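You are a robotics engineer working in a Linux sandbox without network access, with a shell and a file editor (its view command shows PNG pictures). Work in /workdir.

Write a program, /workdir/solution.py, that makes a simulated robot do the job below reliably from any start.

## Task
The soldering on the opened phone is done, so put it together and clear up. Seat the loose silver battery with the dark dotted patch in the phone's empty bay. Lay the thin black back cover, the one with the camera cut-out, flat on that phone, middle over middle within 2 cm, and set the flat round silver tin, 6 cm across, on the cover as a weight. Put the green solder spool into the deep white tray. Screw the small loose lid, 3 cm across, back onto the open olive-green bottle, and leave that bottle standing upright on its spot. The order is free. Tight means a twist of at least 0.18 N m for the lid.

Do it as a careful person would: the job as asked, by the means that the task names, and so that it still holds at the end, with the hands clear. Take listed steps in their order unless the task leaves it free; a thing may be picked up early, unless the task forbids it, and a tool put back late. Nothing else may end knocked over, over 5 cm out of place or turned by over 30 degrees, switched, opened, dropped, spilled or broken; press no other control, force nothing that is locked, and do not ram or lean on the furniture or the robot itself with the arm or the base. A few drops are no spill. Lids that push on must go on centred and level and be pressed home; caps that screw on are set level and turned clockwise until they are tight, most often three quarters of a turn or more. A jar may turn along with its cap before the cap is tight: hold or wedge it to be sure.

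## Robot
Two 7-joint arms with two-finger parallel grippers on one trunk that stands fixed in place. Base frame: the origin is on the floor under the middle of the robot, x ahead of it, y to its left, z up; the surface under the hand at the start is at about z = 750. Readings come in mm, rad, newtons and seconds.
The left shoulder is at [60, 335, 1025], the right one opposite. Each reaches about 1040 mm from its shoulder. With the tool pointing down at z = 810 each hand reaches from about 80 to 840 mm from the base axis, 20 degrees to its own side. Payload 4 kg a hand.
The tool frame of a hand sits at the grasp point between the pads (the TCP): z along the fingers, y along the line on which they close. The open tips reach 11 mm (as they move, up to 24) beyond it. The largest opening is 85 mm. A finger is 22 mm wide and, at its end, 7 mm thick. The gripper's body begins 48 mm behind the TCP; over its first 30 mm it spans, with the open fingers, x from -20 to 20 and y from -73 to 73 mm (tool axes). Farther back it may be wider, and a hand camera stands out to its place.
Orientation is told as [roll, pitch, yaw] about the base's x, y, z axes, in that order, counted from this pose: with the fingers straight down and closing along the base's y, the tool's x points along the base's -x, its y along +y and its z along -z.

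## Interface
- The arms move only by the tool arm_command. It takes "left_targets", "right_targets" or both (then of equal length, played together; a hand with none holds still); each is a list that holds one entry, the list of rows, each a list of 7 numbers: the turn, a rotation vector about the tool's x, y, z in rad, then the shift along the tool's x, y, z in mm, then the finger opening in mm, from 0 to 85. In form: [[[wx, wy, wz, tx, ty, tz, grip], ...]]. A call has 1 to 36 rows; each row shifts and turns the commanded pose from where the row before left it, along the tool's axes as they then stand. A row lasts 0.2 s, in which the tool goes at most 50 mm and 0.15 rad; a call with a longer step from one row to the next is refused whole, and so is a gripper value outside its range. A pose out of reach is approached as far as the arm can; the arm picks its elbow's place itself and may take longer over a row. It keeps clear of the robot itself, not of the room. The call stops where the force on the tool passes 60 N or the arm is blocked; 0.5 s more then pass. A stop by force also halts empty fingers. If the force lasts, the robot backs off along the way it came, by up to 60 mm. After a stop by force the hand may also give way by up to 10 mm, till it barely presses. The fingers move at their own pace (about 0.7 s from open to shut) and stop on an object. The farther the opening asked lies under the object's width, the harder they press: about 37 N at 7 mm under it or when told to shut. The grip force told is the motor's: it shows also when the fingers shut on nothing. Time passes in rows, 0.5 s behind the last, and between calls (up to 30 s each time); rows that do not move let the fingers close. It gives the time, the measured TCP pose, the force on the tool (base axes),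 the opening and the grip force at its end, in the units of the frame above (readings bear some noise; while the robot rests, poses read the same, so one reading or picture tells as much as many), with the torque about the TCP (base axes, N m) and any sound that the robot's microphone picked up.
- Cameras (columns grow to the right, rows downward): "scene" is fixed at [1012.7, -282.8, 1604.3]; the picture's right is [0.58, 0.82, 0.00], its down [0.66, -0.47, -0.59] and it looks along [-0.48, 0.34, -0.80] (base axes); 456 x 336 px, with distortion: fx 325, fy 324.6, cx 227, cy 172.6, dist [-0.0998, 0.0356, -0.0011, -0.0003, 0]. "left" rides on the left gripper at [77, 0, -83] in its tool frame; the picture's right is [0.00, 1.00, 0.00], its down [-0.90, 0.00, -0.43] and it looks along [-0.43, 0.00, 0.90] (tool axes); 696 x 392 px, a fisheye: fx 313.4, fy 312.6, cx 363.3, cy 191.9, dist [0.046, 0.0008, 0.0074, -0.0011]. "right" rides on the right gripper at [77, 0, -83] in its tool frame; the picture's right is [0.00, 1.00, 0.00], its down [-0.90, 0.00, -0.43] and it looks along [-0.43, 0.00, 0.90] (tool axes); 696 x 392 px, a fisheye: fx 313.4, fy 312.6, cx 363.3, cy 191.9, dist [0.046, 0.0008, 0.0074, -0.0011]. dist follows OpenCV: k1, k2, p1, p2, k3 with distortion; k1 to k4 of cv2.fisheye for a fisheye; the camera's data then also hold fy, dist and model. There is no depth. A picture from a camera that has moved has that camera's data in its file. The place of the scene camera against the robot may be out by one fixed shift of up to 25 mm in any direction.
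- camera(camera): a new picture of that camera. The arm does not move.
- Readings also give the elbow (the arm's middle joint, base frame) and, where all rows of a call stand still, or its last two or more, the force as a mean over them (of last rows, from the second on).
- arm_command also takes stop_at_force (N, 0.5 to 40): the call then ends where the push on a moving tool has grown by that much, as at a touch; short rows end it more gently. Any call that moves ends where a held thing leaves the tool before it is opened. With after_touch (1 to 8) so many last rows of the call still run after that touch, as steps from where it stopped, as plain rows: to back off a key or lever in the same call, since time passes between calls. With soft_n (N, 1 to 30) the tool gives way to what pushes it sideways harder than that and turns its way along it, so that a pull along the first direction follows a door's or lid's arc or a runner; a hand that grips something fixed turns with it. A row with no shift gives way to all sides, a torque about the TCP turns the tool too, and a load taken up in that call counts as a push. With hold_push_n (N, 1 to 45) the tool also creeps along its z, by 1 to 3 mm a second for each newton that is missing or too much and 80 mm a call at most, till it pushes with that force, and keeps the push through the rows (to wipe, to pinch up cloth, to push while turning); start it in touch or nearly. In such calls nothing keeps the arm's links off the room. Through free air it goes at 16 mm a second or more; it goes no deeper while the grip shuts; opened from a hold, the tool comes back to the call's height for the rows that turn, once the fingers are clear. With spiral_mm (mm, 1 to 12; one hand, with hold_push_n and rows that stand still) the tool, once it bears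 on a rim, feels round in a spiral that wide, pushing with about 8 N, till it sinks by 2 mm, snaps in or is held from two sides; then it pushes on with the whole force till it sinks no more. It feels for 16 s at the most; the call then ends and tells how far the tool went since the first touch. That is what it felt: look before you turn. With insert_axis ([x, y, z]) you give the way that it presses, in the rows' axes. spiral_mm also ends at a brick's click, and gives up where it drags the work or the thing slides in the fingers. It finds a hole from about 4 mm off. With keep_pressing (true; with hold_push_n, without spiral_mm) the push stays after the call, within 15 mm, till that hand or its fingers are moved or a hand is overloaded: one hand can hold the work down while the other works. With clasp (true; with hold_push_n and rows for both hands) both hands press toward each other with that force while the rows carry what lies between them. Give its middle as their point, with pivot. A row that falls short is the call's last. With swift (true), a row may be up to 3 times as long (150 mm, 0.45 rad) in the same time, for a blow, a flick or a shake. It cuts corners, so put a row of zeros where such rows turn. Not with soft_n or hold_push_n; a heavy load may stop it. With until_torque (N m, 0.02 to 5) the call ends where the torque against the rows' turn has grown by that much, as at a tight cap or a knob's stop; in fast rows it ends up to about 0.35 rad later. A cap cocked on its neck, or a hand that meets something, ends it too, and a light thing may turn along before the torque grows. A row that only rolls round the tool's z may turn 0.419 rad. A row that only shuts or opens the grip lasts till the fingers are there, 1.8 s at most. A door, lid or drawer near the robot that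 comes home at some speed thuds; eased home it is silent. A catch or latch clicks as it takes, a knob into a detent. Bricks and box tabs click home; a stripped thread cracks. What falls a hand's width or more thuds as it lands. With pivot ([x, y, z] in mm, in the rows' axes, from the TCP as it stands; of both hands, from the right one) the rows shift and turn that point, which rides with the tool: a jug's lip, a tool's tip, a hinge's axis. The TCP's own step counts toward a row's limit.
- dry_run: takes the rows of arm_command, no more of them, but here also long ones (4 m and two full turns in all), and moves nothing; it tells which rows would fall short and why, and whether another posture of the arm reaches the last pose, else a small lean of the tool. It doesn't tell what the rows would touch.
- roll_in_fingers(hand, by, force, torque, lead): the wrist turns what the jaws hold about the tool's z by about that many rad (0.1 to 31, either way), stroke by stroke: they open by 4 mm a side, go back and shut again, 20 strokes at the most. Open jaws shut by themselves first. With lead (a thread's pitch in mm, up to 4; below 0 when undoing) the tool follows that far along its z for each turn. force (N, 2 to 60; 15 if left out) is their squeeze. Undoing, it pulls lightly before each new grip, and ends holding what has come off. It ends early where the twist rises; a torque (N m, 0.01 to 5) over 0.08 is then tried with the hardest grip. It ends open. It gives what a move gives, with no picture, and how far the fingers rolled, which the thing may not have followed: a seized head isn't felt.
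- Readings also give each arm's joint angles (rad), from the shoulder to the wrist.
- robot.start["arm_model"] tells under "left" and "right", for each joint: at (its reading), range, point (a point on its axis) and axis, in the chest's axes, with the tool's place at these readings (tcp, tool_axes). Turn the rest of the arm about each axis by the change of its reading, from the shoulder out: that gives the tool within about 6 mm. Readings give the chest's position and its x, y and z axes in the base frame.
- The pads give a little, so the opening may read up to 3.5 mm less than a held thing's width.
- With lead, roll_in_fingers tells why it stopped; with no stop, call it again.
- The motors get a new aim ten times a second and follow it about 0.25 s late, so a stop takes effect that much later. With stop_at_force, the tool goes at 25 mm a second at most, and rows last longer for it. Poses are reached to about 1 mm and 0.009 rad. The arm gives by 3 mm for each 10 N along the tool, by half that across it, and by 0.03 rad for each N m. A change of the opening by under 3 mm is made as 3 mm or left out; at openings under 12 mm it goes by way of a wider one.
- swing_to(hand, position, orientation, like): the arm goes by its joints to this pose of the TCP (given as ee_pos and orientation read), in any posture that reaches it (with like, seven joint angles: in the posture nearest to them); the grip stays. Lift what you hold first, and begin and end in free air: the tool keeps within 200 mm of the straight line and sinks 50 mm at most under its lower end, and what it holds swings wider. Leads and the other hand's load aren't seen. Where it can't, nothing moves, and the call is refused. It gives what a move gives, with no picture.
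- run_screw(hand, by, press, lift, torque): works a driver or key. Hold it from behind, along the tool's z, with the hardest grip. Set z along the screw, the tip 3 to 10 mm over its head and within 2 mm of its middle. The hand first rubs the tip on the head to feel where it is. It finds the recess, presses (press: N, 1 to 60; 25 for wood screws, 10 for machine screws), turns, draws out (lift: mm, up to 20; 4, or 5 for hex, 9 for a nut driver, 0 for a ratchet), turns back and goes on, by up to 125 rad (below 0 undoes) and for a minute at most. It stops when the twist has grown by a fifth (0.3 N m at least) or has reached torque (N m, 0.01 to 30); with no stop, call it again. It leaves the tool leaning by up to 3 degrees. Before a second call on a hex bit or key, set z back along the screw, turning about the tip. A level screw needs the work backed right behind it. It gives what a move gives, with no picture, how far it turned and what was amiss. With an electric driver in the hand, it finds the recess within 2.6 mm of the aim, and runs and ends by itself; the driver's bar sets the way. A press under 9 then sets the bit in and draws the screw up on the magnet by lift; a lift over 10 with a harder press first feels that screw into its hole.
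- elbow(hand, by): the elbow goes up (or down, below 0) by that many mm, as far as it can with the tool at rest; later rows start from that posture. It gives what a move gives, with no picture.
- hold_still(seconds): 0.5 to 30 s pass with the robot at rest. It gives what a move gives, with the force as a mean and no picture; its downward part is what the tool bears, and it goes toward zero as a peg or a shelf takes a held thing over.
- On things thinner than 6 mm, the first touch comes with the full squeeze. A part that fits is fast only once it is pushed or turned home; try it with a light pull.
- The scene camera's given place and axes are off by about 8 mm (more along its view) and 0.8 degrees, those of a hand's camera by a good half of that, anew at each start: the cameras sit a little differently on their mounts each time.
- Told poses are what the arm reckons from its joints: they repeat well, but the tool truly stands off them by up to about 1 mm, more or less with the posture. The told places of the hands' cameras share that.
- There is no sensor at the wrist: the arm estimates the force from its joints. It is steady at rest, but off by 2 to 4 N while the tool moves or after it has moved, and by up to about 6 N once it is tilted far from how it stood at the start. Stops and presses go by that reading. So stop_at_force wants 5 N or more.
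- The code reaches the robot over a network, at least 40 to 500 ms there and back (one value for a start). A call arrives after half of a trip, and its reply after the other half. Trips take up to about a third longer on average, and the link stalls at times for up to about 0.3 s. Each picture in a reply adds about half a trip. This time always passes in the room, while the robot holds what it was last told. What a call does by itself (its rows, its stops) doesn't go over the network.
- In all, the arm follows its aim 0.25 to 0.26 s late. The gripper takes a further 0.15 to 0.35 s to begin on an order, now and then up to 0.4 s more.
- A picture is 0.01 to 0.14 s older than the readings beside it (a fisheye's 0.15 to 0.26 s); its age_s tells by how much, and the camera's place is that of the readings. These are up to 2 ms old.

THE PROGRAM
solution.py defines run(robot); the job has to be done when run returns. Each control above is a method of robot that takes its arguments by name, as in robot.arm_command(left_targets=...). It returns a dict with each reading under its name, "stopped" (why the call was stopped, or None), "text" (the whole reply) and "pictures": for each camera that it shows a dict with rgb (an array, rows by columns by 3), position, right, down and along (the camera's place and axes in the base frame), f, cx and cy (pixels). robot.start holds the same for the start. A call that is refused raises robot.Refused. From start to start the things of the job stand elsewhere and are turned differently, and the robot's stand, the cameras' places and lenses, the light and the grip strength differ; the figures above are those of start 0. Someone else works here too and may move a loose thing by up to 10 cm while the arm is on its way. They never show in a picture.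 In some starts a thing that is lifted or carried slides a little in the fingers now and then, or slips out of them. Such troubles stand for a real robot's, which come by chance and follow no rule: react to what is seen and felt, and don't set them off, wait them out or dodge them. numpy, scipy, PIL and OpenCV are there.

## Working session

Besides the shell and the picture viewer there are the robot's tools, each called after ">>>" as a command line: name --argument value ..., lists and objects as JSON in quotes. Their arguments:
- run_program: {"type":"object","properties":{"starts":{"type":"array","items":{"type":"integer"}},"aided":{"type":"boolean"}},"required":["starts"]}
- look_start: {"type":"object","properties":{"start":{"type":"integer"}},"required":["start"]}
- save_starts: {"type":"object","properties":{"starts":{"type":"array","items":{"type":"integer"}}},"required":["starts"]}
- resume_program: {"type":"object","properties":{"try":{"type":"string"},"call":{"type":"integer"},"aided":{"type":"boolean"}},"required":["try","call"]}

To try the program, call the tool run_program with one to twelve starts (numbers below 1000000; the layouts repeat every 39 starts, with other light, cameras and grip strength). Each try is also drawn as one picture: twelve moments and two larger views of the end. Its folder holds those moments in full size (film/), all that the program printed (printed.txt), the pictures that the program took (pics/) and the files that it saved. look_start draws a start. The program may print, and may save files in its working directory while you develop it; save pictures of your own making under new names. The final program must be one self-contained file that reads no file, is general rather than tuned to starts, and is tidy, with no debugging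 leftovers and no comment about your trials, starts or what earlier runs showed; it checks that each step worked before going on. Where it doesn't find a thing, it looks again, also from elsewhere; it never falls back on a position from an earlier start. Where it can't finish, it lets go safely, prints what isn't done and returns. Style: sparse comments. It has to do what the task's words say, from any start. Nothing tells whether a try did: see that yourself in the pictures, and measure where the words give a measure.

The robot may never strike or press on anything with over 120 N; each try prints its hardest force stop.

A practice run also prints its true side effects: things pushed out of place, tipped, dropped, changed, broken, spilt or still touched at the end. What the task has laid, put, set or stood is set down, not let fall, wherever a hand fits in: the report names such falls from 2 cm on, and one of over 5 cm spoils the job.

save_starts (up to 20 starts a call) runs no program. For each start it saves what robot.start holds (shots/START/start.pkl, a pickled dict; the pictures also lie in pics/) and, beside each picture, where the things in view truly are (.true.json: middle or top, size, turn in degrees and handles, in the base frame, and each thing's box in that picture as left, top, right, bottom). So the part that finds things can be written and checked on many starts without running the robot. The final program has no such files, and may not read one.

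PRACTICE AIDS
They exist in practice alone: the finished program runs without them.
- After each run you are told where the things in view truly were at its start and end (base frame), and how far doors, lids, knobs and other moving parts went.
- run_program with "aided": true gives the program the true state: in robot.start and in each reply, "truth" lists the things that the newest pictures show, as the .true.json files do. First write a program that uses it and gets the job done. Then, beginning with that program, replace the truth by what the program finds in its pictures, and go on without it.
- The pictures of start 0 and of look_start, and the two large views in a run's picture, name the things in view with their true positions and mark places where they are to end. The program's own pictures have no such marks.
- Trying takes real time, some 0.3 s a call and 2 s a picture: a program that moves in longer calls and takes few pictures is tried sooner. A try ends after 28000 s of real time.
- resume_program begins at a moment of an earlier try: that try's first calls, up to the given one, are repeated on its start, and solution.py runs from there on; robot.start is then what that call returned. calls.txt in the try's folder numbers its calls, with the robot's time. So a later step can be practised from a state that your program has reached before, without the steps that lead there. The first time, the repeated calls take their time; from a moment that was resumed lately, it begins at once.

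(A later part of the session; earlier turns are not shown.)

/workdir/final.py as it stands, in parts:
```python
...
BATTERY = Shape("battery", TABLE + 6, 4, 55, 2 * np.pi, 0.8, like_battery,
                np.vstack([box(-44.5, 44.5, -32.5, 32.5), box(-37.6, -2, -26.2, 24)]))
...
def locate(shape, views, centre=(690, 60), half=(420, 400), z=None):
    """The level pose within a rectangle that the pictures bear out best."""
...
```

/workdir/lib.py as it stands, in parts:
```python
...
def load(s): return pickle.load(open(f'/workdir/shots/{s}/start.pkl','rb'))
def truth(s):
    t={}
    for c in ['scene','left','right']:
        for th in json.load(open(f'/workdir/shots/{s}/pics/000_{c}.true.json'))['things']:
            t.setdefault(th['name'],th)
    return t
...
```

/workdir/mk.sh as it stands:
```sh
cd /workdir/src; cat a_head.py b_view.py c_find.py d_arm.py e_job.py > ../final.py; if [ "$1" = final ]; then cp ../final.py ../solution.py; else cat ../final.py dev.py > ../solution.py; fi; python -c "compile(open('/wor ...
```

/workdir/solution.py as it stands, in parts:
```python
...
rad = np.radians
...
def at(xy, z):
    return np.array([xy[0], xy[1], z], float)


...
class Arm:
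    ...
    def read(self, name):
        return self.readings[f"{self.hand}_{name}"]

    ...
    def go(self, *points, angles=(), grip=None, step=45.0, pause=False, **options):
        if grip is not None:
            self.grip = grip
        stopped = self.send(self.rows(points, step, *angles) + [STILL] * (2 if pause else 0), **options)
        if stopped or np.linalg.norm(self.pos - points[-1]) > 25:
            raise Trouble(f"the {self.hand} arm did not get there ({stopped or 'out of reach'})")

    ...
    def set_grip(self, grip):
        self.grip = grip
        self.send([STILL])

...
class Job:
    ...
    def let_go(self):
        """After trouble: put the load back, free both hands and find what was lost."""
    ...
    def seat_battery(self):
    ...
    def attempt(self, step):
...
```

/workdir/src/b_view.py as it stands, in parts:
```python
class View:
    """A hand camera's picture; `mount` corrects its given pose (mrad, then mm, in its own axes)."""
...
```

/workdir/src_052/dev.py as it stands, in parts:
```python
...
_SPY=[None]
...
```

```bash
cd /workdir && ls runs/053_start161/pics | grep png | tr '\n' ' '; python - <<'E'
import cv2, numpy as np, json
ims=[]
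for i in ['079','083','088','093','116','119']:
    im=cv2.imread(f'runs/053_start161/pics/{i}_left.png'); j=json.load(open(f'runs/053_start161/pics/{i}_left.json'))
    print(i,j['position'],j['along'])
    cv2.putText(im,i,(5,20),0,0.7,(0,255,255),2); ims.append(im)
cv2.imwrite('v/a.png',np.vstack([np.hstack(ims[k:k+2]) for k in (0,2,4)]))
E
cat src/dev.py; cat tr.sh
```

```text
000_left.png 000_right.png 000_scene.png 007_left.png 011_left.png 014_left.png 018_left.png 022_left.png 025_left.png 029_left.png 033_left.png 042_left.png 051_left.png 052_left.png 057_left.png 062_left.png 079_left.png 083_left.png 088_left.png 093_left.png 116_left.png 119_left.png 124_left.png 129_left.png 168_left.png 171_left.png 175_left.png 180_left.png 217_left.png 221_left.png 225_left.png 229_left.png 262_left.png 265_left.png 269_left.png 274_left.png 310_left.png 313_left.png 318_left.png 322_left.png 360_left.png 363_left.png 368_left.png 372_left.png 403_left.png 407_left.png 411_left.png 415_left.png 451_left.png 454_left.png 458_left.png 462_left.png 496_left.png 499_left.png 503_left.png 507_left.png 538_left.png 541_left.png 546_left.png 550_left.png 583_left.png 586_left.png 590_left.png 594_left.png 597_left.png 600_left.png 603_left.png 606_left.png 610_left.png 613_left.png 616_left.png 628_left.png 630_left.png 632_left.png 635_left.png 079 [524.3, 128.3, 1028.7] [-0.0982, -0.0198, -0.995]
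083 [561.9, 256.6, 1029.3] [-0.0691, 0.0649, -0.9955]
088 [372.0, -114.4, 910.7] [-0.0046, 0.4309, -0.9024]
093 [613.7, 191.0, 926.6] [-0.3689, -0.0006, -0.9295]
116 [525.5, 126.6, 1029.6] [-0.0978, -0.018, -0.9951]
119 [562.5, 255.4, 1030.2] [-0.0703, 0.0662, -0.9953]


import pickle as _pk, traceback as _tb, sys as _sys
_real_run = run
_NAMES={'lid on edge':'lid','fallen bottle':'flux bottle','battery':'phone battery','phone':'opened phone','cover':'back cover','lid':'lid','tin':'alcohol pad tin','spool':'solder spool','bottle':'flux bottle','tray':'white tray'}
_TRACE=[]
def _note(*a): _TRACE.append(' '.join(str(x) for x in a))
class Spy:
    def __init__(s,rb): s.rb=rb; s.start=rb.start; s.Refused=rb.Refused; s.log=[('start',{},rb.start)]; s.truth={}; s.t=0; s.upd(rb.start)
    def upd(s,r):
        s.t=r.get('t',s.t)
        for t in r.get('truth',[]):
            if not (t['name']=='lid' and t['centre'][0]>900): s.truth[t['name']]=t
    def __getattr__(s,n):
        f=getattr(s.rb,n)
        def g(**k):
            r=f(**k); s.log.append((n,k,r)); s.upd(r)
            fr=_sys._getframe(1); names=[]
            while fr:
                if fr.f_code.co_name not in('call','send','g','attempt','chain','run','<module>','_run_code','_run_module_as_main'): names.append(fr.f_code.co_name)
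                fr=fr.f_back
                if len(names)>3: break
            if n=='camera': _note(len(s.log)-1,'  pic',names[1:3])
            else:
                h=k.get('hand') or ('left' if 'left_targets' in k else 'right')
                _note(len(s.log)-1,'t%.0f'%s.t,h[0],'<'.join(names[:3]),r[h+'_ee_pos'],'F',r[h+'_wrist_force'],'g',r[h+'_finger_gap'],'q',np.round(r[h+'_joint angles'],1).tolist() if n!='arm_command' else '',(r['stopped'] or '')[:70],r.get('fingers rolled',''),r.get('strokes',''),*['SOUND '+str(b) for a,b in r.items() if 'sound' in a or 'heard' in a or 'micro' in a])
            return r
        return g
_SPY=[None]
_locate=locate
_settle=settle
def settle(shape,views,f): return _rep(shape,views,_settle(shape,views,f),'SET')
def locate(shape,views,*a,**k): return _rep(shape,views,_locate(shape,views,*a,**k),'LOC')
def _rep(shape,views,f,tag):
    t=_SPY[0].truth.get(_NAMES[shape.name]); e=''
    if t: c=t.get('top',t.get('centre')); e='err %s %.1f ztrue %s tilt %s'%(np.round(f.xy-c[:2],1),np.degrees(wrap(f.yaw-rad(t.get('yaw',0)))) if shape.period else 0,t.get('foot_top_z'),t.get('tilt'))
    _note('     '+tag,shape.name,len(views),'%.2f'%f.score,np.round(f.xy,1),'%.1f z%.1f'%(np.degrees(f.yaw),f.z),np.round(np.degrees(f.lean)) if f.lean.any() else '',e,'LOW' if f.score<shape.enough+.05 else '')
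    return f
_Job=Job
class Job(_Job):
    def __init__(s,rb): super().__init__(rb); _SPY.append(s)
    def attempt(s,step): _note('=====',step.__name__); return super().attempt(step)
    def let_go(s): _note('!!!!! let_go',_sys.exc_info()[1]); return super().let_go()
def run(robot):
    rb=_SPY[0]=Spy(robot)
    try: _real_run(rb)
    except Exception: _tb.print_exc()
    print('t',rb.t)
    _pk.dump(rb.log,open('log.pkl','wb')); open('trace.txt','w').write('\n'.join(_TRACE))
    j=_SPY[-1]; _pk.dump((j.mount,j.white),open('cal.pkl','wb'))
# usage: tr.sh RUN from-step [to-step]
awk -v a="===== $2" -v b="===== $3" 'index($0,a)==1{f=1} length(b)>6&&index($0,b)==1{f=0} f{print}' runs/$1/trace.txt | grep -v "go<fly\|draw_back\|pic \[\|LOC [a-z]* [26]\|LOC phone\|go<pick\|go<touch\|go<probe\|set_grip<let_go\|set_grip<pick" | awk '/SET/{c++; if(c%3!=1) next} {print}' | sed 's/ q  stopped in row [0-9]* (left hand): the force on the tool.*/ T/; s/ q  *$//; s/the left arm did not get there//; s/(left hand)//' | cut -c1-130
```

View /workdir/v/a.png

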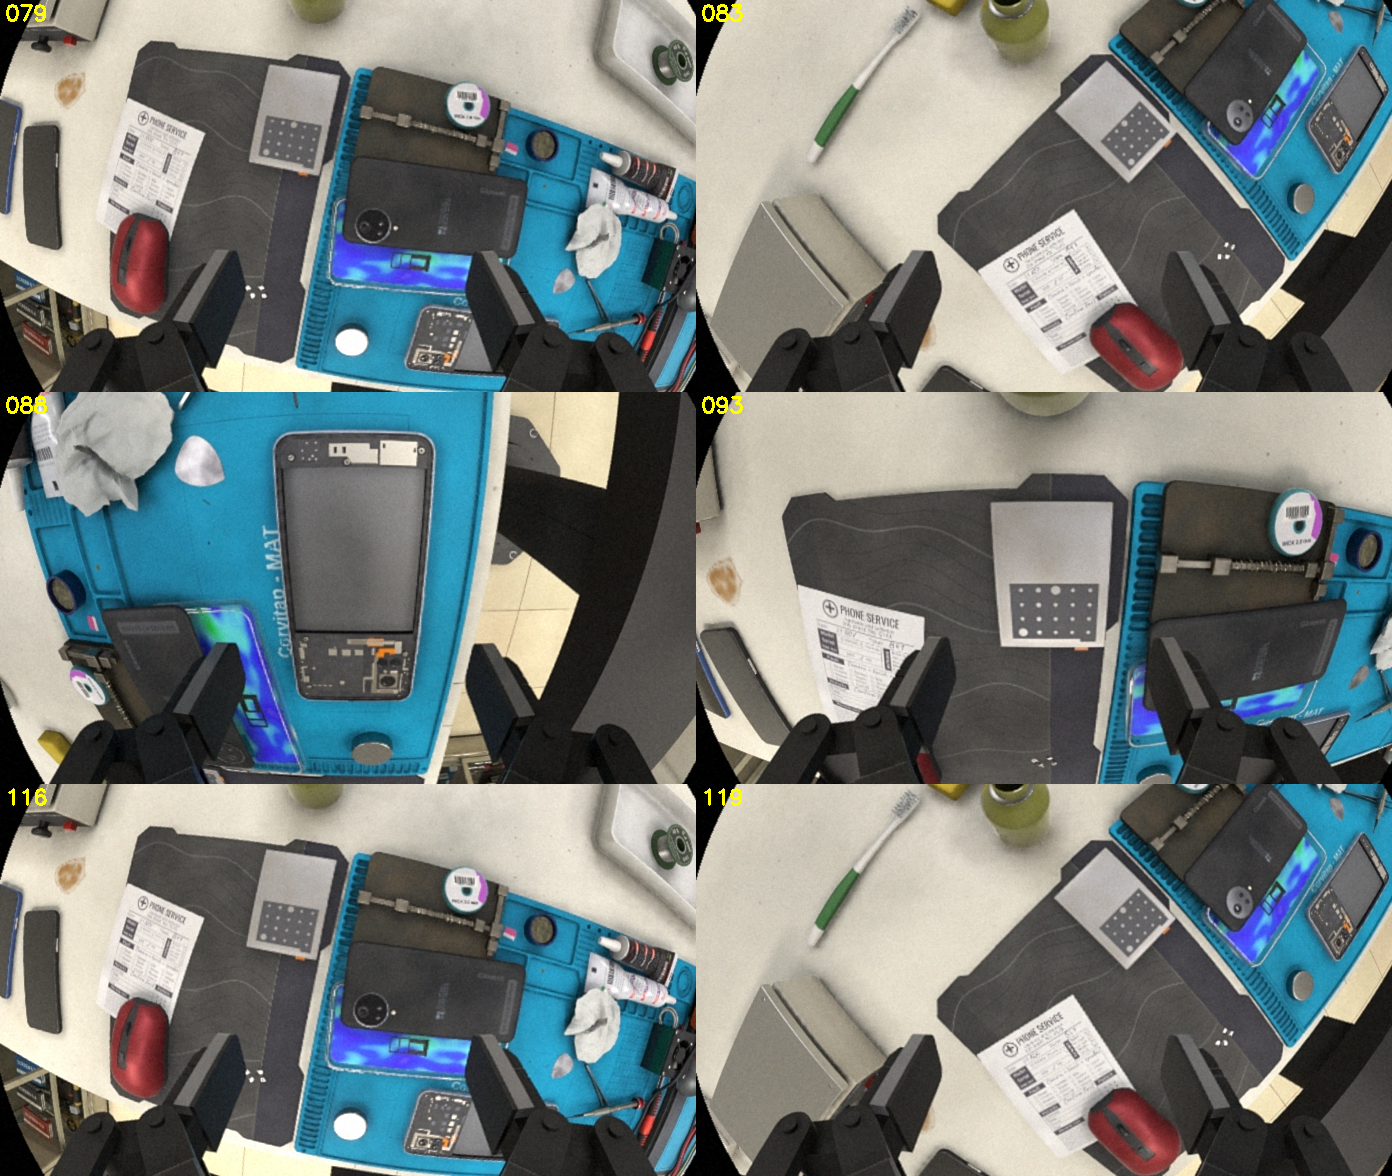

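```bash
cd /workdir && cat > src/exp2.py <<'E'


def _real_run(robot):
    job = Job(robot)
    job.attempt(job.prepare)
    job.attempt(job.stow_spool)
    for _ in range(4):
        try:
            job.seat_battery()
            break
        except Trouble as trouble:
            print(trouble)
            with contextlib.suppress(Trouble):
                job.let_go()
E
sh mk.sh && cat src/exp2.py >> solution.py && tail -20 solution.py
```

```text
1395 ../final.py
    rb=_SPY[0]=Spy(robot)
    try: _real_run(rb)
    except Exception: _tb.print_exc()
    print('t',rb.t)
    _pk.dump(rb.log,open('log.pkl','wb')); open('trace.txt','w').write('\n'.join(_TRACE))
    j=_SPY[-1]; _pk.dump((j.mount,j.white),open('cal.pkl','wb'))


def _real_run(robot):
    job = Job(robot)
    job.attempt(job.prepare)
    job.attempt(job.stow_spool)
    for _ in range(4):
        try:
            job.seat_battery()
            break
        except Trouble as trouble:
            print(trouble)
            with contextlib.suppress(Trouble):
                job.let_go()
```

>>> run_program --starts '[161]' --aided true

```text
start 161: the program ran to its end; ended at 181 s after 89 calls; force stops 0; side effects: none; picture: runs/054_start161/film.png
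truly, at the start (base frame, mm): phone battery middle [548.0, 194.0, 754.0], turned 0.0 degrees; phone battery bay top [374.0, -55.0, 755.0], turned -90.0 degrees; back cover middle [500.0, 53.0, 765.0], turned -85.0 degrees; opened phone middle [374.0, -37.0, 756.0], turned -90.0 degrees; alcohol pad tin middle [832.0, 115.0, 757.0], turned 82.0 degrees; solder spool middle [439.0, 211.0, 765.0], turned 180.0 degrees; white tray top [728.0, -199.0, 753.0], turned 80.0 degrees; flux bottle middle [664.0, 198.0, 791.0], turned 153.0 degrees; lamp head middle [421.0, -280.0, 1115.0], turned to -0.0 degrees (shut 0.0, open 50.0); mouse wheel middle [404.0, 326.0, 777.0], turned to -0.0 degrees (shut 0.0, open 360.0); secondary mouse button middle [405.0, 309.0, 771.0], turned to -0.0 degrees (shut 0.0, open 2.0); primary mouse button middle [406.0, 343.0, 771.0], turned to -0.0 degrees (shut 0.0, open 2.0); computer mouse middle [376.0, 326.0, 771.0], turned -91.0 degrees; crumpled tissue middle [504.0, -122.0, 763.0]; job sheet middle [464.0, 340.0, 752.0], its own corners [[405.0, 405.0, 750.0], [385.0, 302.0, 752.0], [522.0, 274.0, 752.0], [543.0, 377.0, 752.0]], 100% lying open; opening pick middle [451.0, -104.0, 753.0], turned -123.0 degrees
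truly, at the end (base frame, mm): phone battery middle [373.0, -55.0, 757.0], turned -90.0 degrees; phone battery bay top [374.0, -55.0, 755.0], turned -90.0 degrees; back cover middle [500.0, 53.0, 765.0], turned -85.0 degrees; opened phone middle [374.0, -37.0, 756.0], turned -90.0 degrees; alcohol pad tin middle [832.0, 115.0, 757.0], turned 82.0 degrees; solder spool middle [726.0, -200.0, 767.0], turned 114.0 degrees; white tray top [728.0, -199.0, 753.0], turned 80.0 degrees; flux bottle middle [664.0, 198.0, 791.0], turned 153.0 degrees; opening pick middle [451.0, -104.0, 753.0], turned -123.0 degrees; silicone repair mat middle [457.0, -77.0, 753.0], turned -90.0 degrees; tweezers middle [420.0, -178.0, 755.0], turned -130.0 degrees; tweezers leg middle [428.0, -175.0, 755.0], turned to -0.0 degrees (shut 0.0, open 4.0); sim card holder middle [448.0, 65.0, 755.0], turned -85.0 degrees; phone case middle [462.0, 56.0, 758.0], turned -85.0 degrees; crumpled tissue middle [504.0, -122.0, 763.0]; precision screwdriver middle [409.0, -183.0, 762.0], turned 15.0 degrees
truly, parts that move: lamp head turns from 0 (shut) to 50 (open) degrees: -0 at the start, -0 to -0 on the way, -0 at the end; mouse wheel turns from 0 (shut) to 360 (open) degrees: -0 at the start, -0 to -0 on the way, -0 at the end; secondary mouse button turns from 0 (shut) to 2 (open) degrees: -0 at the start, -0 to -0 on the way, -0 at the end; primary mouse button turns from 0 (shut) to 2 (open) degrees: -0 at the start, -0 to -0 on the way, -0 at the end; heating plate switch slides from 0 (shut) to 8 (open) mm: -0 at the start, -0 to -0 on the way, -0 at the end; holder jaw slides from 0 (shut) to 35 (open) mm: -0 at the start, -0 to -0 on the way, -0 at the end; heat dial turns from 0 (shut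) to 180 (open) degrees: 0 at the start, 0 to 0 on the way, 0 at the end; tweezers leg turns from 0 (shut) to 4 (open) degrees: -0 at the start, -0 to -0 on the way, -0 at the end
t 180.6
```

```bash
cd /workdir && cat runs/054_start161/trace.txt | sed -n '/stow_spool/,$p' | cut -c1-170 | tail -75; cat ds.py | head -40
```

```text
33   pic ['look_round', 'search']
     LOC spool 2 0.98 [468.6 209.1] 0.0 z777.0  err [-1.4 -0.9] 0.0 ztrue [752.0, 778.0] tilt 0 
     LOC spool 2 0.84 [468.2 211. ] 0.0 z785.0  err [-1.8  1. ] 0.0 ztrue [752.0, 778.0] tilt 0 
     LOC spool 2 0.35 [467.7 213. ] 0.0 z793.0  err [-2.3  3. ] 0.0 ztrue [752.0, 778.0] tilt 0 LOW
     SET spool 2 0.98 [468.5 209.1] 0.0 z777.4  err [-1.5 -0.9] 0.0 ztrue [752.0, 778.0] tilt 0 
     SET spool 2 0.98 [468.5 209.1] 0.0 z777.4  err [-1.5 -0.9] 0.0 ztrue [752.0, 778.0] tilt 0 
     SET spool 2 0.98 [468.5 209.1] 0.0 z777.5  err [-1.5 -0.9] 0.0 ztrue [752.0, 778.0] tilt 0 
34 t87 l go<fly<visit [435.4, 194.5, 895.7] F [1.1, -0.9, 1.1] g 68.4 q    
35 t88 l go<fly<visit [435.1, 195.1, 837.8] F [2.3, -2.8, 1.2] g 68.4 q    
36   pic ['visit', 'pick']
     LOC spool 1 0.98 [468.9 208.6] 0.0 z777.4  err [-1.1 -1.4] 0.0 ztrue [752.0, 778.0] tilt 0 
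37 t90 l go<pick<stow_spool [469.9, 208.7, 827.9] F [1.7, -0.8, 2.0] g 68.4 q    
38 t94 l touch<pick<stow_spool [469.8, 208.3, 771.9] F [2.1, -2.3, 2.0] g 68.4 q  stopped in row 20 (left hand): the force on the tool changed by as muc  
39 t95 l go<pick<stow_spool [468.6, 209.2, 778.0] F [1.9, -0.3, 1.1] g 68.4 q    
40 t97 l set_grip<grip<pick [468.8, 209.0, 778.4] F [1.5, 0.5, 1.9] g 49.1 q    
41 t98 l go<carry<stow_spool [467.7, 209.6, 840.2] F [2.0, -1.3, 0.8] g 49.1 q    
42 t102 l go<carry<stow_spool [670.7, -155.6, 840.6] F [0.9, 0.0, -0.6] g 49.1 q    
43   pic ['look_past', 'stow_spool']
     LOC tray 1 0.97 [ 726.4 -200.4] 79.2 z782.0  err [-1.6 -1.4] -0.8 ztrue [750.0, 782.0] tilt 0 
44 t104 l go<carry<stow_spool [670.6, -155.5, 840.5] F [0.9, 0.0, -0.4] g 49.1 q    
45 t106 l go<carry<stow_spool [726.2, -200.1, 841.5] F [-0.8, -1.0, -1.1] g 49.1 q    
46 t107 l go<set_down<stow_spool [726.2, -199.7, 810.1] F [-0.7, -0.7, -0.3] g 49.1 q    
47 t111 l touch<set_down<stow_spool [726.7, -200.6, 780.7] F [-0.8, -0.7, 0.6] g 49.1 q  stopped in row 16 (left hand): the force on the tool changed by as muc  
48 t112 l set_grip<set_down<stow_spool [725.6, -200.4, 780.4] F [0.3, -1.4, -1.1] g 58.0 q    
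49 t114 l go<draw_back<set_down [695.6, -176.5, 839.3] F [0.9, -0.5, -0.8] g 58.0 q    
50 t115 l go<draw_back<set_down [695.2, -176.2, 839.2] F [-0.4, -1.9, -2.0] g 68.0 q    
51   pic ['check_place', 'stow_spool']
     LOC tray 1 0.95 [ 725.6 -202.8] 79.6 z782.0  err [-2.4 -3.8] -0.4 ztrue [750.0, 782.0] tilt 0 
52   pic ['check_place', 'stow_spool']
     LOC spool 1 0.99 [ 724.7 -201.7] 0.0 z779.7  err [-1.3 -1.7] 0.0 ztrue [754.0, 780.0] tilt 0 
53 t117 l go<fly<visit [694.5, -175.8, 895.1] F [0.4, -0.4, -1.8] g 68.0 q    
54 t120 l go<fly<visit [374.5, -36.2, 895.7] F [-0.1, -0.8, -0.8] g 84.8 q    
55 t121 l go<fly<visit [374.5, -36.3, 829.5] F [-1.4, 0.4, -0.6] g 85.1 q    
56   pic ['visit', 'inspect_phone']
     LOC phone 1 0.98 [372.6 -37. ] -89.8 z759.0  err [-1.4  0. ] 0.2 ztrue [752.0, 760.0] tilt 0 
     LOC phone 1 0.98 [372.6 -37.2] -89.9 z759.0  err [-1.4 -0.2] 0.1 ztrue [752.0, 760.0] tilt 0 
57 t125 l go<fly<visit [373.8, -35.3, 895.8] F [0.2, -0.5, -1.1] g 84.8 q    
58 t128 l go<fly<visit [542.2, 193.9, 896.7] F [0.2, -0.8, -0.2] g 74.9 q    
59 t129 l go<fly<visit [541.9, 193.7, 840.8] F [1.0, -0.7, -0.4] g 74.9 q    
60   pic ['visit', 'pick']
     LOC battery 1 0.99 [546.6 192.8] -0.4 z756.0  err [-1.4 -1.2] -0.4 ztrue [752.0, 756.0] tilt 0 
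61 t131 l go<pick<lay [546.5, 193.8, 802.5] F [-0.3, -0.2, 0.7] g 74.9 q    
62 t135 l touch<pick<lay [546.6, 193.5, 768.1] F [-0.8, 0.7, 3.0] g 75.2 q  stopped in row 16 (left hand): the force on the tool changed by as muc  
63 t136 l go<pick<lay [545.9, 193.0, 770.4] F [-1.6, 0.7, 1.1] g 75.2 q    
64 t137 l set_grip<grip<pick [547.2, 191.0, 776.2] F [-1.9, -1.0, 11.6] g 57.2 q    
65 t139 l set_grip<pick<lay [547.2, 190.9, 775.6] F [-1.0, 0.1, 0.2] g 75.2 q    
66 t140 l go<pick<lay [547.4, 192.3, 768.6] F [0.0, -2.8, 5.7] g 76.3 q    
67 t142 l set_grip<grip<pick [547.1, 188.6, 770.8] F [-1.1, -4.6, 10.9] g 64.8 q    
68 t143 l go<carry<carry_round [545.9, 194.0, 807.3] F [-1.3, -0.8, -2.1] g 64.8 q    
69 t147 l go<carry<carry_round [372.5, 182.9, 815.4] F [-0.4, 0.0, -0.5] g 64.8 q    
70 t148 l go<carry<carry_round [372.5, 182.8, 815.4] F [-0.5, 0.0, -0.5] g 64.8 q    
71 t151 l go<carry<carry_round [372.8, -56.2, 814.4] F [0.4, -0.5, -0.8] g 64.8 q    
72   pic ['look_past', 'lay']
     LOC battery 1 0.97 [371.  -58.6] -90.2 z799.6  err [-2.  -0.6] -0.2 ztrue [795.0, 800.0] tilt 0 
73 t152 l go<set_down<lay [373.3, -54.0, 807.4] F [-1.3, -1.0, -1.6] g 64.8 q    
74 t155 l touch<set_down<lay [372.7, -53.7, 778.8] F [-0.4, -0.3, 0.3] g 64.8 q  stopped in row 13 (left hand): the force on the tool changed by as muc  
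75 t156 l set_grip<set_down<lay [372.7, -53.7, 778.8] F [-0.6, -0.7, -0.6] g 74.0 q    
76 t158 l go<draw_back<set_down [373.0, -49.3, 849.3] F [-0.1, -0.3, -0.9] g 74.0 q    
77 t159 l go<draw_back<set_down [372.8, -49.3, 848.4] F [-0.7, -0.9, -0.6] g 74.0 q    
78   pic ['seat_battery', '_real_run']
     LOC phone 1 0.98 [372.4 -37.2] -89.9 z759.0  err [-1.6 -0.2] 0.1 ztrue [752.0, 760.0] tilt 0 
     LOC battery 1 0.98 [370.6 -55.7] -90.4 z759.0  err [-1.4  0.3] -0.4 ztrue [755.0, 764.0] tilt 5 
79 t162 l go<probe<nudge [370.6, -55.7, 812.7] F [-2.2, -0.9, 0.2] g 20.3 q    
80 t164 l touch<probe<nudge [370.8, -55.8, 786.9] F [-0.7, -1.1, 0.9] g 20.3 q  stopped in row 11 (left hand): the force on the tool changed by as muc  
81 t165 l go<touch<probe [370.8, -55.7, 791.0] F [-1.5, 0.4, -1.0] g 20.3 q    
82 t167 l touch<probe<nudge [370.4, -56.0, 787.1] F [-0.2, -2.3, 0.9] g 20.3 q  stopped in row 4 (left hand): the force on the tool changed by as much  
83 t168 l go<nudge<seat_battery [372.8, -55.2, 783.2] F [-0.4, -0.4, 2.4] g 20.3 q    
84 t172 l go<nudge<seat_battery [372.3, -55.2, 783.3] F [-0.6, -0.7, -2.0] g 20.3 q    
85 t174 l go<probe<nudge [372.8, -55.9, 811.1] F [-0.3, -0.8, -0.3] g 20.3 q    
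86 t177 l touch<probe<nudge [372.2, -55.9, 783.1] F [-1.7, 0.4, -0.4] g 20.3 q  stopped in row 12 (left hand): the force on the tool changed by as muc  
87 t178 l go<draw_back<nudge [372.4, -55.7, 853.3] F [-1.2, -0.6, -1.3] g 20.3 q    
88 t181 l go<draw_back<nudge [372.5, -55.7, 853.2] F [-1.2, -0.6, -1.2] g 85.1 q    
89   pic ['seat_battery', '_real_run']
     LOC phone 1 0.98 [372.6 -37.2] -89.8 z759.0  err [-1.4 -0.2] 0.2 ztrue [752.0, 760.0] tilt 0 
     LOC battery 1 0.99 [372.1 -55.5] -90.0 z759.0  err [-0.9 -0.5] 0.0 ztrue [755.0, 759.0] tilt 0 
import pickle,glob,os,sys,time
import numpy as np,cv2
from lib import sheet
_src=''.join(open('/workdir/src/'+f).read() for f in ('a_head.py','b_view.py','c_find.py') if os.path.exists('/workdir/src/'+f))
exec(compile(_src,'parts','exec'))
def shots(f):
    out=[];rd={};T={}
    for n,k,r in pickle.load(open(f,'rb')):
        rd={**rd,**{a:b for a,b in r.items() if a.startswith(('left_','right_'))}}
        for t in r.get('truth',[]):
            if t['name']=='lid' and t['centre'][0]>900: continue
            if t['name']=='white tray' and 'top' not in t: t={**t,'top':t['centre']}
            T={**T,t['name']:t}
        if n=='camera' and k['camera']=='left': out.append((r['pictures']['left'],rd,T))
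    return [(p,r,{**T,**t}) for p,r,t in out]
RUNS=[f for f in sorted(glob.glob('/workdir/runs/01[56]*/log.pkl')) if '015_start9' not in f and 'start17' not in f]
def mount_of(f,S):
    c=f[:-7]+'mount2.npy'
    if not os.path.exists(c): np.save(c,calibrate([View(p,r['left_finger_gap']) for p,r,T in S]))
    return np.load(c)
def ctr(t): return np.array(t.get('top',t.get('centre')),float)
def u8(a): return np.clip(a,0,255).astype(np.uint8)

def views(f):
    S=shots(f); m=mount_of(f,S); w=np.median(np.concatenate([p['rgb'][20:120,250:450].reshape(-1,3) for p,r,T in S[3:5]]),0)
    return [(View(p,r['left_finger_gap'],m,w),T) for p,r,T in S]
```

```bash
cd /workdir && cat > bt.py <<'E'
import json,sys
from ds import *
m,w=pickle.load(open('runs/054_start161/cal.pkl','rb'))
def load(run,i,gap):
    j=json.load(open(f'runs/{run}/pics/{i}_left.json')); j['rgb']=cv2.imread(f'runs/{run}/pics/{i}_left.png')[...,::-1]
    return View(j,gap,m,w)
for i in ['007','029','062','079','093','116','129','168','180','217','229','262','274','310','322','360','372','403','415','462','507','550']:
    v=load('053_start161',i,85)
    f=locate(BATTERY,[v],(550,190),(40,40))
    print(i,np.round(v.position),np.round(f.xy,1),round(np.degrees(f.yaw),1),round(f.score,2))
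E
python bt.py
```

```text
007 [ 492.  209. 1033.] [547.  193.2] -0.4 0.99
029 [ 535.  124. 1035.] [547.  192.8] -0.4 0.99
062 [608. 190. 921.] [546.6 192.4] -0.4 0.99
079 [ 524.  125. 1022.] [548.2 191.6] 0.6 0.98
093 [611. 188. 920.] [548.2 191.2] 0.8 0.99
116 [ 525.  123. 1023.] [548.6 193.2] 1.0 0.99
129 [610. 190. 921.] [548.2 192.8] 1.3 0.99
168 [ 526.  126. 1024.] [549.6 188.6] 1.7 0.97
180 [612. 187. 920.] [549.4 188.4] 1.9 0.98
217 [ 526.  119. 1023.] [550.  185.2] 0.8 0.97
229 [613. 181. 920.] [550.  184.8] 1.3 0.99
262 [ 526.  118. 1023.] [550.2 185.6] 1.0 0.97
274 [612. 183. 920.] [549.6 185.2] 1.3 0.99
310 [ 525.  119. 1023.] [551.4 181.8] 0.8 0.97
322 [613. 180. 920.] [551.4 181.4] 0.6 0.98
360 [ 525.  114. 1023.] [552.  181.8] 0.8 0.97
372 [613. 179. 920.] [551.8 181.6] 0.6 0.98
403 [ 527.  114. 1023.] [552.  182.2] 1.0 0.97
415 [614. 179. 921.] [551.8 181.6] 0.6 0.98
462 [615. 178. 921.] [552.8 180.6] 0.0 0.99
507 [615. 178. 919.] [552.4 181.2] 0.0 0.99
550 [615. 178. 920.] [552.6 180.8] 0.0 0.98
```

```bash
cd /workdir && python - <<'E'
import pickle,glob,numpy as np
L=pickle.load(open('runs/054_start161/log.pkl','rb'))
for i in range(59,69):
    n,k,r=L[i]
    if n!='camera': print(i,r['left_ee_pos'],r['left_orientation'],r['left_wrist_force'],r['left_torque'],r['left_finger_gap'],r['left_gripper_force'])
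    for t in r.get('truth',[]):
        if t['name'] in('phone battery',) or (i==60 and t['name'] in('mouse pad','silicone repair mat','board holder')): print('    ',{a:b for a,b in t.items() if a!='box'})
E
for d in runs/04[129]_* runs/052_*; do echo $d $(awk '/===== seat_battery/{f=1} f&&/LOC battery 1/&&!b{b=1; print $5,$6,$7,$8} f&&/touch<pick/{print $7,$8,$9,"|"} f&&/set_grip<grip/{print "G",$5,$6,$7,$8,$9,$10,$11,$12,$13; c++} /go<carry/&&f&&c{exit}' $d/trace.txt | tr '\n' ' '); done | cut -c1-210
```

```text
59 [541.9, 193.7, 840.8] [-0.005, 0.065, 3.133] [1.0, -0.7, -0.4] [-0.03, 0.19, 0.15] 74.9 0.1
     {'name': 'phone battery', 'centre': [548.0, 194.0, 754.0], 'size': [89.0, 65.0, 4.0], 'yaw': 0.0, 'tilt': 0, 'foot_top_z': [752.0, 756.0]}
     {'name': 'phone battery', 'centre': [548.0, 194.0, 754.0], 'size': [89.0, 65.0, 4.0], 'yaw': 0.0, 'tilt': 0, 'foot_top_z': [752.0, 756.0]}
     {'name': 'mouse pad', 'centre': [456.0, 265.0, 751.0], 'size': [227.0, 305.0, 2.0], 'yaw': -90.0, 'tilt': 0, 'foot_top_z': [750.0, 752.0]}
     {'name': 'board holder', 'centre': [565.0, 74.0, 764.0], 'size': [126.0, 86.0, 17.0], 'yaw': -90.0, 'tilt': 0, 'foot_top_z': [756.0, 773.0]}
61 [546.5, 193.8, 802.5] [-0.003, 0.067, 3.133] [-0.3, -0.2, 0.7] [-0.09, 0.0, 0.17] 74.9 0.0
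     {'name': 'phone battery', 'centre': [548.0, 194.0, 754.0], 'size': [89.0, 65.0, 4.0], 'yaw': 0.0, 'tilt': 0, 'foot_top_z': [752.0, 756.0]}
62 [546.6, 193.5, 768.1] [0.005, 0.068, 3.131] [-0.8, 0.7, 3.0] [-0.11, -0.05, 0.07] 75.2 0.0
     {'name': 'phone battery', 'centre': [548.0, 194.0, 754.0], 'size': [89.0, 65.0, 4.0], 'yaw': 0.0, 'tilt': 0, 'foot_top_z': [752.0, 756.0]}
63 [545.9, 193.0, 770.4] [-0.005, 0.073, 3.14] [-1.6, 0.7, 1.1] [-0.07, 0.07, 0.02] 75.2 0.2
     {'name': 'phone battery', 'centre': [548.0, 194.0, 754.0], 'size': [89.0, 65.0, 4.0], 'yaw': 0.0, 'tilt': 0, 'foot_top_z': [752.0, 756.0]}
64 [547.2, 191.0, 776.2] [0.007, 0.075, 3.138] [-1.9, -1.0, 11.6] [-0.24, 0.12, 0.03] 57.2 3.5
     {'name': 'phone battery', 'centre': [549.0, 188.0, 754.0], 'size': [89.0, 65.0, 4.0], 'yaw': 0.0, 'tilt': 0, 'foot_top_z': [752.0, 756.0]}
65 [547.2, 190.9, 775.6] [0.007, 0.073, 3.138] [-1.0, 0.1, 0.2] [-0.08, -0.06, 0.01] 75.2 0.0
     {'name': 'phone battery', 'centre': [549.0, 188.0, 754.0], 'size': [89.0, 65.0, 4.0], 'yaw': 0.0, 'tilt': 0, 'foot_top_z': [752.0, 756.0]}
66 [547.4, 192.3, 768.6] [-0.003, 0.072, 3.129] [0.0, -2.8, 5.7] [-0.08, 0.17, 0.12] 76.3 3.0
     {'name': 'phone battery', 'centre': [549.0, 188.0, 754.0], 'size': [89.0, 65.0, 4.0], 'yaw': 0.0, 'tilt': 0, 'foot_top_z': [752.0, 756.0]}
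67 [547.1, 188.6, 770.8] [0.003, 0.073, 3.128] [-1.1, -4.6, 10.9] [-0.51, 0.11, 0.11] 64.8 29.9
     {'name': 'phone battery', 'centre': [549.0, 189.0, 754.0], 'size': [89.0, 65.0, 4.0], 'yaw': -1.0, 'tilt': 0, 'foot_top_z': [752.0, 756.0]}
68 [545.9, 194.0, 807.3] [-0.014, 0.068, 3.133] [-1.3, -0.8, -2.1] [0.05, -0.1, -0.09] 64.8 30.1
     {'name': 'phone battery', 'centre': [548.0, 194.0, 791.0], 'size': [89.0, 65.0, 4.0], 'yaw': 0.0, 'tilt': 1, 'foot_top_z': [788.0, 793.0]}
runs/041_start120 [600.6 231. ] -90.0 766.3] F [-1.0, | G [600.4, 231.0, 769.6] F [-0.9, 1.4, 1.5] g 65.0
runs/041_start121 [601.8 279.6] -90.0 z756.0 767.2] F [-0.4, | G [602.0, 279.6, 770.3] F [0.2, 0.1, 0.8] g 64.8
runs/041_start122 [548. 192.8] -0.2 z756.0 769.8] F [1.8, | 772.9] F [3.0, | 770.1] F [1.8, | G [549.5, 192.9, 776.1] F [1.0, 0.3, 4.4] g 56.3 771.6] F [0.8, | 774.6] F [1.2, | 769.7] F [1.5, | G [570.6, 190.2,
runs/041_start123 [599.6 254. ] -174.6 766.4] F [-1.1, | G [599.6, 254.3, 769.8] F [-1.2, -0.3, 3.0] g 64.8
runs/041_start124 [560.4 267.6] 143.6 z756.0 766.6] F [0.4, | G [560.7, 267.3, 769.8] F [0.5, -0.9, 2.3] g 64.8
runs/041_start125 [600.4 230.6] -90.0 z756.0 766.6] F [1.3, | G [600.3, 230.5, 770.1] F [1.9, -0.2, 2.8] g 64.7
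runs/041_start126 [598.4 179.2] -90.0 z756.0 766.5] F [-0.2, | G [598.9, 179.1, 769.9] F [-0.5, 1.7, 1.1] g 64.9
runs/041_start127 [549.4 280.8] -90.0 z756.0 766.5] F [-2.1, | G [549.4, 280.4, 770.0] F [-2.6, 0.0, 2.8] g 64.9
runs/041_start128 [608.8 220.2] -15.6 z756.0 766.5] F [-1.0, | G [609.0, 221.1, 769.8] F [-1.0, 0.4, 2.0] g 64.8
runs/041_start129 [598.4 231.2] -90.0 z756.0 766.3] F [-1.1, | G [599.0, 231.7, 769.7] F [-1.0, 0.1, 2.3] g 64.7
runs/042_start130 [548.6 228.2] -90.0 z756.0 766.7] F [-0.2, | G [548.5, 228.5, 770.3] F [0.7, 1.4, 3.4] g 64.7
runs/042_start131 [598.6 227.2] -90.2 z756.0 766.2] F [-0.4, | G [598.1, 227.1, 769.6] F [-1.3, -0.3, 2.7] g 64.7
runs/042_start132 [599.6 230.8] -90.0 z756.0 766.6] F [-0.9, | G [599.8, 230.7, 769.9] F [0.3, 0.5, 4.3] g 64.7
runs/042_start133 [611.8 217.2] -116.0 z756.0 766.2] F [-0.9, | G [611.8, 217.2, 769.5] F [0.3, 1.3, 1.3] g 64.8
runs/042_start134 [599.6 228.8] -90.0 z756.0 766.3] F [-1.1, | G [599.7, 229.5, 769.7] F [-1.2, -0.7, 3.7] g 64.8
runs/042_start135 [600.6 228.8] -90.2 z756.0 766.4] F [0.5, | G [600.8, 228.3, 770.0] F [0.2, 0.2, 2.2] g 64.7
runs/042_start136 [599.6 229.6] -90.0 z756.0 766.9] F [-1.7, | G [599.7, 230.2, 770.1] F [1.2, -0.8, 0.2] g 64.8
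runs/042_start44 [548.8 193.2] 0.0 z756.0 767.7] F [0.4, | G [550.6, 191.2, 776.4] F [0.0, -1.1, 9.6] g 56.8 G [548.4, 194.0, 770.5] F [-1.6, -0.8, 10.9] g 64.8
runs/042_start66 [632.6 169.8] -14.6 z756.0 767.0] F [-1.8, | G [631.9, 169.3, 770.2] F [-0.7, 1.1, 3.0] g 64.9
runs/042_start83 [547.8 194.6] -0.2 z756.0 767.8] F [-0.4, | G [547.7, 193.9, 771.1] F [0.1, 0.2, 0.5] g 64.8
runs/049_start137 [601.4 230. ] -90.0 767.2] F [1.5, | G [601.6, 229.7, 770.7] F [2.2, 0.6, 4.1] g 64.8
runs/049_start138 [659. 225.] -86.2 z756.0 766.3] F [-0.2, | G [659.0, 225.1, 769.8] F [0.8, -0.9, 3.6] g 64.9
runs/049_start139 [576. 205.2] 90.2 z756.0 766.5] F [0.1, | G [575.6, 205.3, 770.4] F [-0.3, -0.5, 3.1] g 64.8
runs/049_start140 [564.2 251.2] -5.4 z756.0 766.4] F [-0.7, | G [564.0, 250.5, 769.9] F [-0.9, -2.4, 1.1] g 64.6
runs/049_start141 [661.4 211.4] -122.1 z756.0 766.8] F [0.1, | G [660.9, 211.6, 770.2] F [0.3, 1.5, 2.6] g 64.8
runs/049_start142 [650.4 228.2] -90.0 z756.0 766.9] F [-1.7, | G [649.7, 228.4, 770.1] F [-2.3, -2.1, 1.6] g 64.8
runs/049_start143 [600. 279.8] -90.0 z756.0 766.4] F [1.3, | G [600.1, 279.8, 769.8] F [2.6, 1.6, 2.1] g 64.7
runs/049_start144 [631.8 169.2] -14.1 z756.0 766.6] F [-0.5, | G [631.9, 170.0, 770.4] F [-1.2, 0.2, 0.5] g 64.8
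runs/049_start145 [599.4 216.6] 93.3 z756.0 766.6] F [-1.6, | G [599.0, 216.3, 769.8] F [-1.7, -1.8, 3.2] g 64.8
runs/049_start146 [549. 180.2] -90.0 z756.0 766.3] F [-0.2, | G [549.1, 179.7, 769.6] F [-1.1, 0.9, 2.3] g 64.8
runs/052_start147 [623. 250.8] 88.5 z756.0 766.1] F [-0.6, | G [623.1, 251.2, 769.9] F [-1.0, 0.0, 2.4] g 64.8
runs/052_start148 [571.8 161.6] 99.2 z756.0 766.5] F [0.3, | G [571.4, 161.7, 770.3] F [-1.3, 0.4, 4.2] g 64.8
runs/052_start149 [599. 229.6] -90.0 z756.0 766.6] F [-0.6, | G [599.0, 229.5, 769.7] F [2.0, 1.1, 1.8] g 64.9
runs/052_start150 [599.2 180.4] -90.2 z756.0 766.2] F [-2.2, | G [598.9, 180.2, 769.6] F [0.6, 0.7, 2.2] g 64.9
runs/052_start151 [546.6 208. ] 106.0 766.5] F [-1.8, | G [546.2, 207.9, 769.9] F [-1.1, -0.3, 2.6] g 64.7
runs/052_start152 [599. 280.] -90.0 z756.0 765.9] F [-1.1, | G [598.8, 280.1, 769.3] F [2.2, -2.5, 1.4] g 64.8
runs/052_start153 [615.8 223.2] -70.6 z756.0 766.2] F [-1.2, | G [616.2, 223.1, 769.7] F [-0.9, 1.1, 3.9] g 64.8
runs/052_start154 [570.4 260.2] 16.5 z756.0 766.4] F [0.6, | G [571.2, 260.5, 769.8] F [0.5, 1.0, 3.0] g 64.8
runs/052_start155 [549.4 212.6] 108.5 z756.0 767.0] F [1.0, | G [549.2, 211.7, 770.4] F [-0.5, -1.1, 2.5] g 64.8
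runs/052_start156 [565. 221.] -90.0 z756.0 766.6] F [-1.7, | G [564.4, 220.7, 769.7] F [-1.1, 0.0, 1.0] g 64.9
```

```bash
cd /workdir && cat > src/exp2.py <<'E'


def show(arm, tag):
    b = _SPY[0].truth.get('phone battery', {})
    print(tag, arm.pos, arm.read('orientation'), 'F', arm.read('wrist_force'), 'T', arm.read('torque'), 'g', arm.gap, arm.read('gripper_force'), b.get('centre'), b.get('tilt'))


def _real_run(robot):
    job = Job(robot)
    job.mount, job.white = _pk.loads(bytes.fromhex(CAL))
    arm = job.left
    angles = rad(-0.4), rad(4), 0.0
    xy = np.array([546.6, 192.8])
    arm.go(at(xy, 802), angles=angles, step=20, grip=75)
    for z in (776, 773, 772, 771, 770, 769, 768, 767, 766, 765):
        arm.go(at(xy, z), angles=angles, step=3, pause=True); show(arm, z)
    arm.go(at(xy, 771), angles=angles, step=3, pause=True); show(arm, 771)
    for g in (72, 69, 66, 63, 60, 56):
        arm.set_grip(g); show(arm, g)
E
python - <<'E'
import pickle
c=open('/workdir/runs/054_start161/cal.pkl','rb').read().hex()
open('/workdir/src/cal161.py','w').write(f'\nCAL = "{c}"\n')
E
sh mk.sh && cat src/cal161.py src/exp2.py >> solution.py
```

```text
1395 ../final.py
```

>>> resume_program --try "054_start161" --call 59 --aided true

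```text
start 161: the program ran to its end; ended at 155 s after 18 calls; force stops 0; side effects: battery is still touched; picture: runs/055_start161/film.png
truly, at the start (base frame, mm): phone battery middle [548.0, 194.0, 754.0], turned 0.0 degrees; phone battery bay top [374.0, -55.0, 755.0], turned -90.0 degrees; back cover middle [500.0, 53.0, 765.0], turned -85.0 degrees; opened phone middle [374.0, -37.0, 756.0], turned -90.0 degrees; alcohol pad tin middle [832.0, 115.0, 757.0], turned 82.0 degrees; solder spool middle [439.0, 211.0, 765.0], turned 180.0 degrees; white tray top [728.0, -199.0, 753.0], turned 80.0 degrees; flux bottle middle [664.0, 198.0, 791.0], turned 153.0 degrees; lamp head middle [421.0, -280.0, 1115.0], turned to -0.0 degrees (shut 0.0, open 50.0); mouse wheel middle [404.0, 326.0, 777.0], turned to -0.0 degrees (shut 0.0, open 360.0); secondary mouse button middle [405.0, 309.0, 771.0], turned to -0.0 degrees (shut 0.0, open 2.0); primary mouse button middle [406.0, 343.0, 771.0], turned to -0.0 degrees (shut 0.0, open 2.0); computer mouse middle [376.0, 326.0, 771.0], turned -91.0 degrees; crumpled tissue middle [504.0, -122.0, 763.0]; job sheet middle [464.0, 340.0, 752.0], its own corners [[405.0, 405.0, 750.0], [385.0, 302.0, 752.0], [522.0, 274.0, 752.0], [543.0, 377.0, 752.0]], 100% lying open; opening pick middle [451.0, -104.0, 753.0], turned -123.0 degrees
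truly, at the end (base frame, mm): phone battery middle [548.0, 193.0, 754.0], turned 0.0 degrees; phone battery bay top [374.0, -55.0, 755.0], turned -90.0 degrees; back cover middle [500.0, 53.0, 765.0], turned -85.0 degrees; opened phone middle [374.0, -37.0, 756.0], turned -90.0 degrees; alcohol pad tin middle [832.0, 115.0, 757.0], turned 82.0 degrees; solder spool middle [726.0, -200.0, 767.0], turned 114.0 degrees; white tray top [728.0, -199.0, 753.0], turned 80.0 degrees; flux bottle middle [664.0, 198.0, 791.0], turned 153.0 degrees; mouse pad middle [456.0, 265.0, 751.0], turned -90.0 degrees; board holder middle [565.0, 74.0, 764.0], turned -90.0 degrees; desolder wick reel middle [593.0, 50.0, 766.0], turned -80.0 degrees; holder jaw middle [565.0, 33.0, 767.0], slid to -0.0 (shut 0.0, open 35.0); phone case middle [462.0, 56.0, 758.0], turned -85.0 degrees; sim card holder middle [448.0, 65.0, 755.0], turned -85.0 degrees; job sheet middle [464.0, 340.0, 752.0], its own corners [[405.0, 405.0, 750.0], [385.0, 302.0, 752.0], [522.0, 274.0, 752.0], [543.0, 377.0, 752.0]], 100% lying open; secondary mouse button middle [405.0, 309.0, 771.0], turned to -0.0 degrees (shut 0.0, open 2.0)
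truly, parts that move: lamp head turns from 0 (shut) to 50 (open) degrees: -0 at the start, -0 to -0 on the way, -0 at the end; mouse wheel turns from 0 (shut) to 360 (open) degrees: -0 at the start, -0 to -0 on the way, -0 at the end; secondary mouse button turns from 0 (shut) to 2 (open) degrees: -0 at the start, -0 to -0 on the way, -0 at the end; primary mouse button turns from 0 (shut) to 2 (open) degrees: -0 at the start, -0 to -0 on the way, -0 at the end; heating plate switch slides from 0 (shut) to 8 (open) mm: -0 at the start, -0 to -0 on the way, -0 at the end; holder jaw slides from 0 (shut) to 35 (open) mm: -0 at the start, -0 to -0 on the way, -0 at the end; heat dial turns from 0 (shut) to 180 (open) degrees: 0 at the start, 0 to 0 on the way, 0 at the end; tweezers leg turns from 0 (shut) to 4 (open) degrees: -0 at the start, -0 to -0 on the way, -0 at the end
776 [546.7 192.5 776. ] [0.002, 0.077, 3.135] F [-0.1, -1.3, 0.4] T [0.16, 0.11, 0.24] g 74.9 0.0 [548.0, 194.0, 754.0] 0
773 [546.9 192.3 772.9] [0.002, 0.077, 3.135] F [-1.0, -0.5, 0.5] T [0.05, -0.18, 0.21] g 74.9 0.1 [548.0, 194.0, 754.0] 0
772 [547.  192.5 771.9] [0.002, 0.077, 3.135] F [-1.5, -1.4, 0.5] T [0.16, -0.21, 0.17] g 74.9 0.1 [548.0, 194.0, 754.0] 0
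771 [547.1 192.4 771. ] [0.002, 0.077, 3.135] F [-0.1, -1.4, 0.0] T [0.12, 0.01, 0.15] g 75.2 0.3 [548.0, 194.0, 754.0] 0
770 [547.1 192.4 770.6] [0.004, 0.077, 3.135] F [-0.2, -0.9, 1.3] T [0.05, 0.03, 0.14] g 75.2 0.8 [548.0, 194.0, 754.0] 0
769 [547.2 192.3 769.9] [0.005, 0.077, 3.135] F [-0.7, -1.0, 2.8] T [0.11, 0.09, 0.07] g 75.2 0.9 [548.0, 194.0, 754.0] 0
768 [547.3 192.  769.6] [0.007, 0.077, 3.133] F [-1.0, -1.2, 3.5] T [0.08, 0.08, 0.06] g 75.6 1.3 [548.0, 194.0, 754.0] 0
767 [547.2 191.8 769.1] [0.007, 0.077, 3.133] F [-0.3, -0.8, 3.5] T [-0.08, 0.19, 0.09] g 75.6 1.0 [548.0, 194.0, 754.0] 0
766 [547.2 192.  768.8] [0.009, 0.077, 3.133] F [-0.6, -0.8, 4.1] T [-0.12, 0.19, 0.09] g 75.6 1.6 [548.0, 194.0, 754.0] 0
765 [547.1 192.1 767.5] [0.005, 0.075, 3.136] F [0.0, 1.1, 3.4] T [-0.17, 0.22, 0.06] g 75.2 0.5 [548.0, 194.0, 754.0] 0
771 [546.8 192.2 770.8] [0.002, 0.075, 3.14] F [-0.3, -0.4, 0.6] T [0.19, -0.04, 0.03] g 75.2 0.0 [548.0, 194.0, 754.0] 0
72 [546.6 192.4 770.7] [0.002, 0.075, 3.14] F [-0.1, -0.3, 0.1] T [0.16, -0.09, 0.14] g 72.0 0.0 [548.0, 194.0, 754.0] 0
69 [546.6 192.3 770.7] [0.002, 0.075, 3.14] F [0.0, -0.4, 0.2] T [0.14, -0.08, 0.14] g 68.8 0.0 [548.0, 194.0, 754.0] 0
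66 [546.6 192.5 770.7] [0.002, 0.075, 3.14] F [0.1, -0.4, 0.1] T [0.19, -0.09, 0.13] g 66.1 0.7 [548.0, 193.0, 754.0] 0
63 [546.6 192.5 770.8] [0.002, 0.075, 3.14] F [0.0, -0.2, -0.2] T [0.12, -0.1, 0.09] g 64.8 4.3 [548.0, 193.0, 754.0] 0
60 [546.6 192.4 770.9] [0.002, 0.075, 3.14] F [0.0, -0.6, -0.3] T [0.16, -0.12, 0.1] g 64.8 14.1 [548.0, 193.0, 754.0] 0
56 [546.6 192.4 771. ] [0.002, 0.075, 3.14] F [0.1, -0.5, -0.3] T [0.15, -0.11, 0.1] g 64.8 30.1 [548.0, 193.0, 754.0] 0
t 155.0
```

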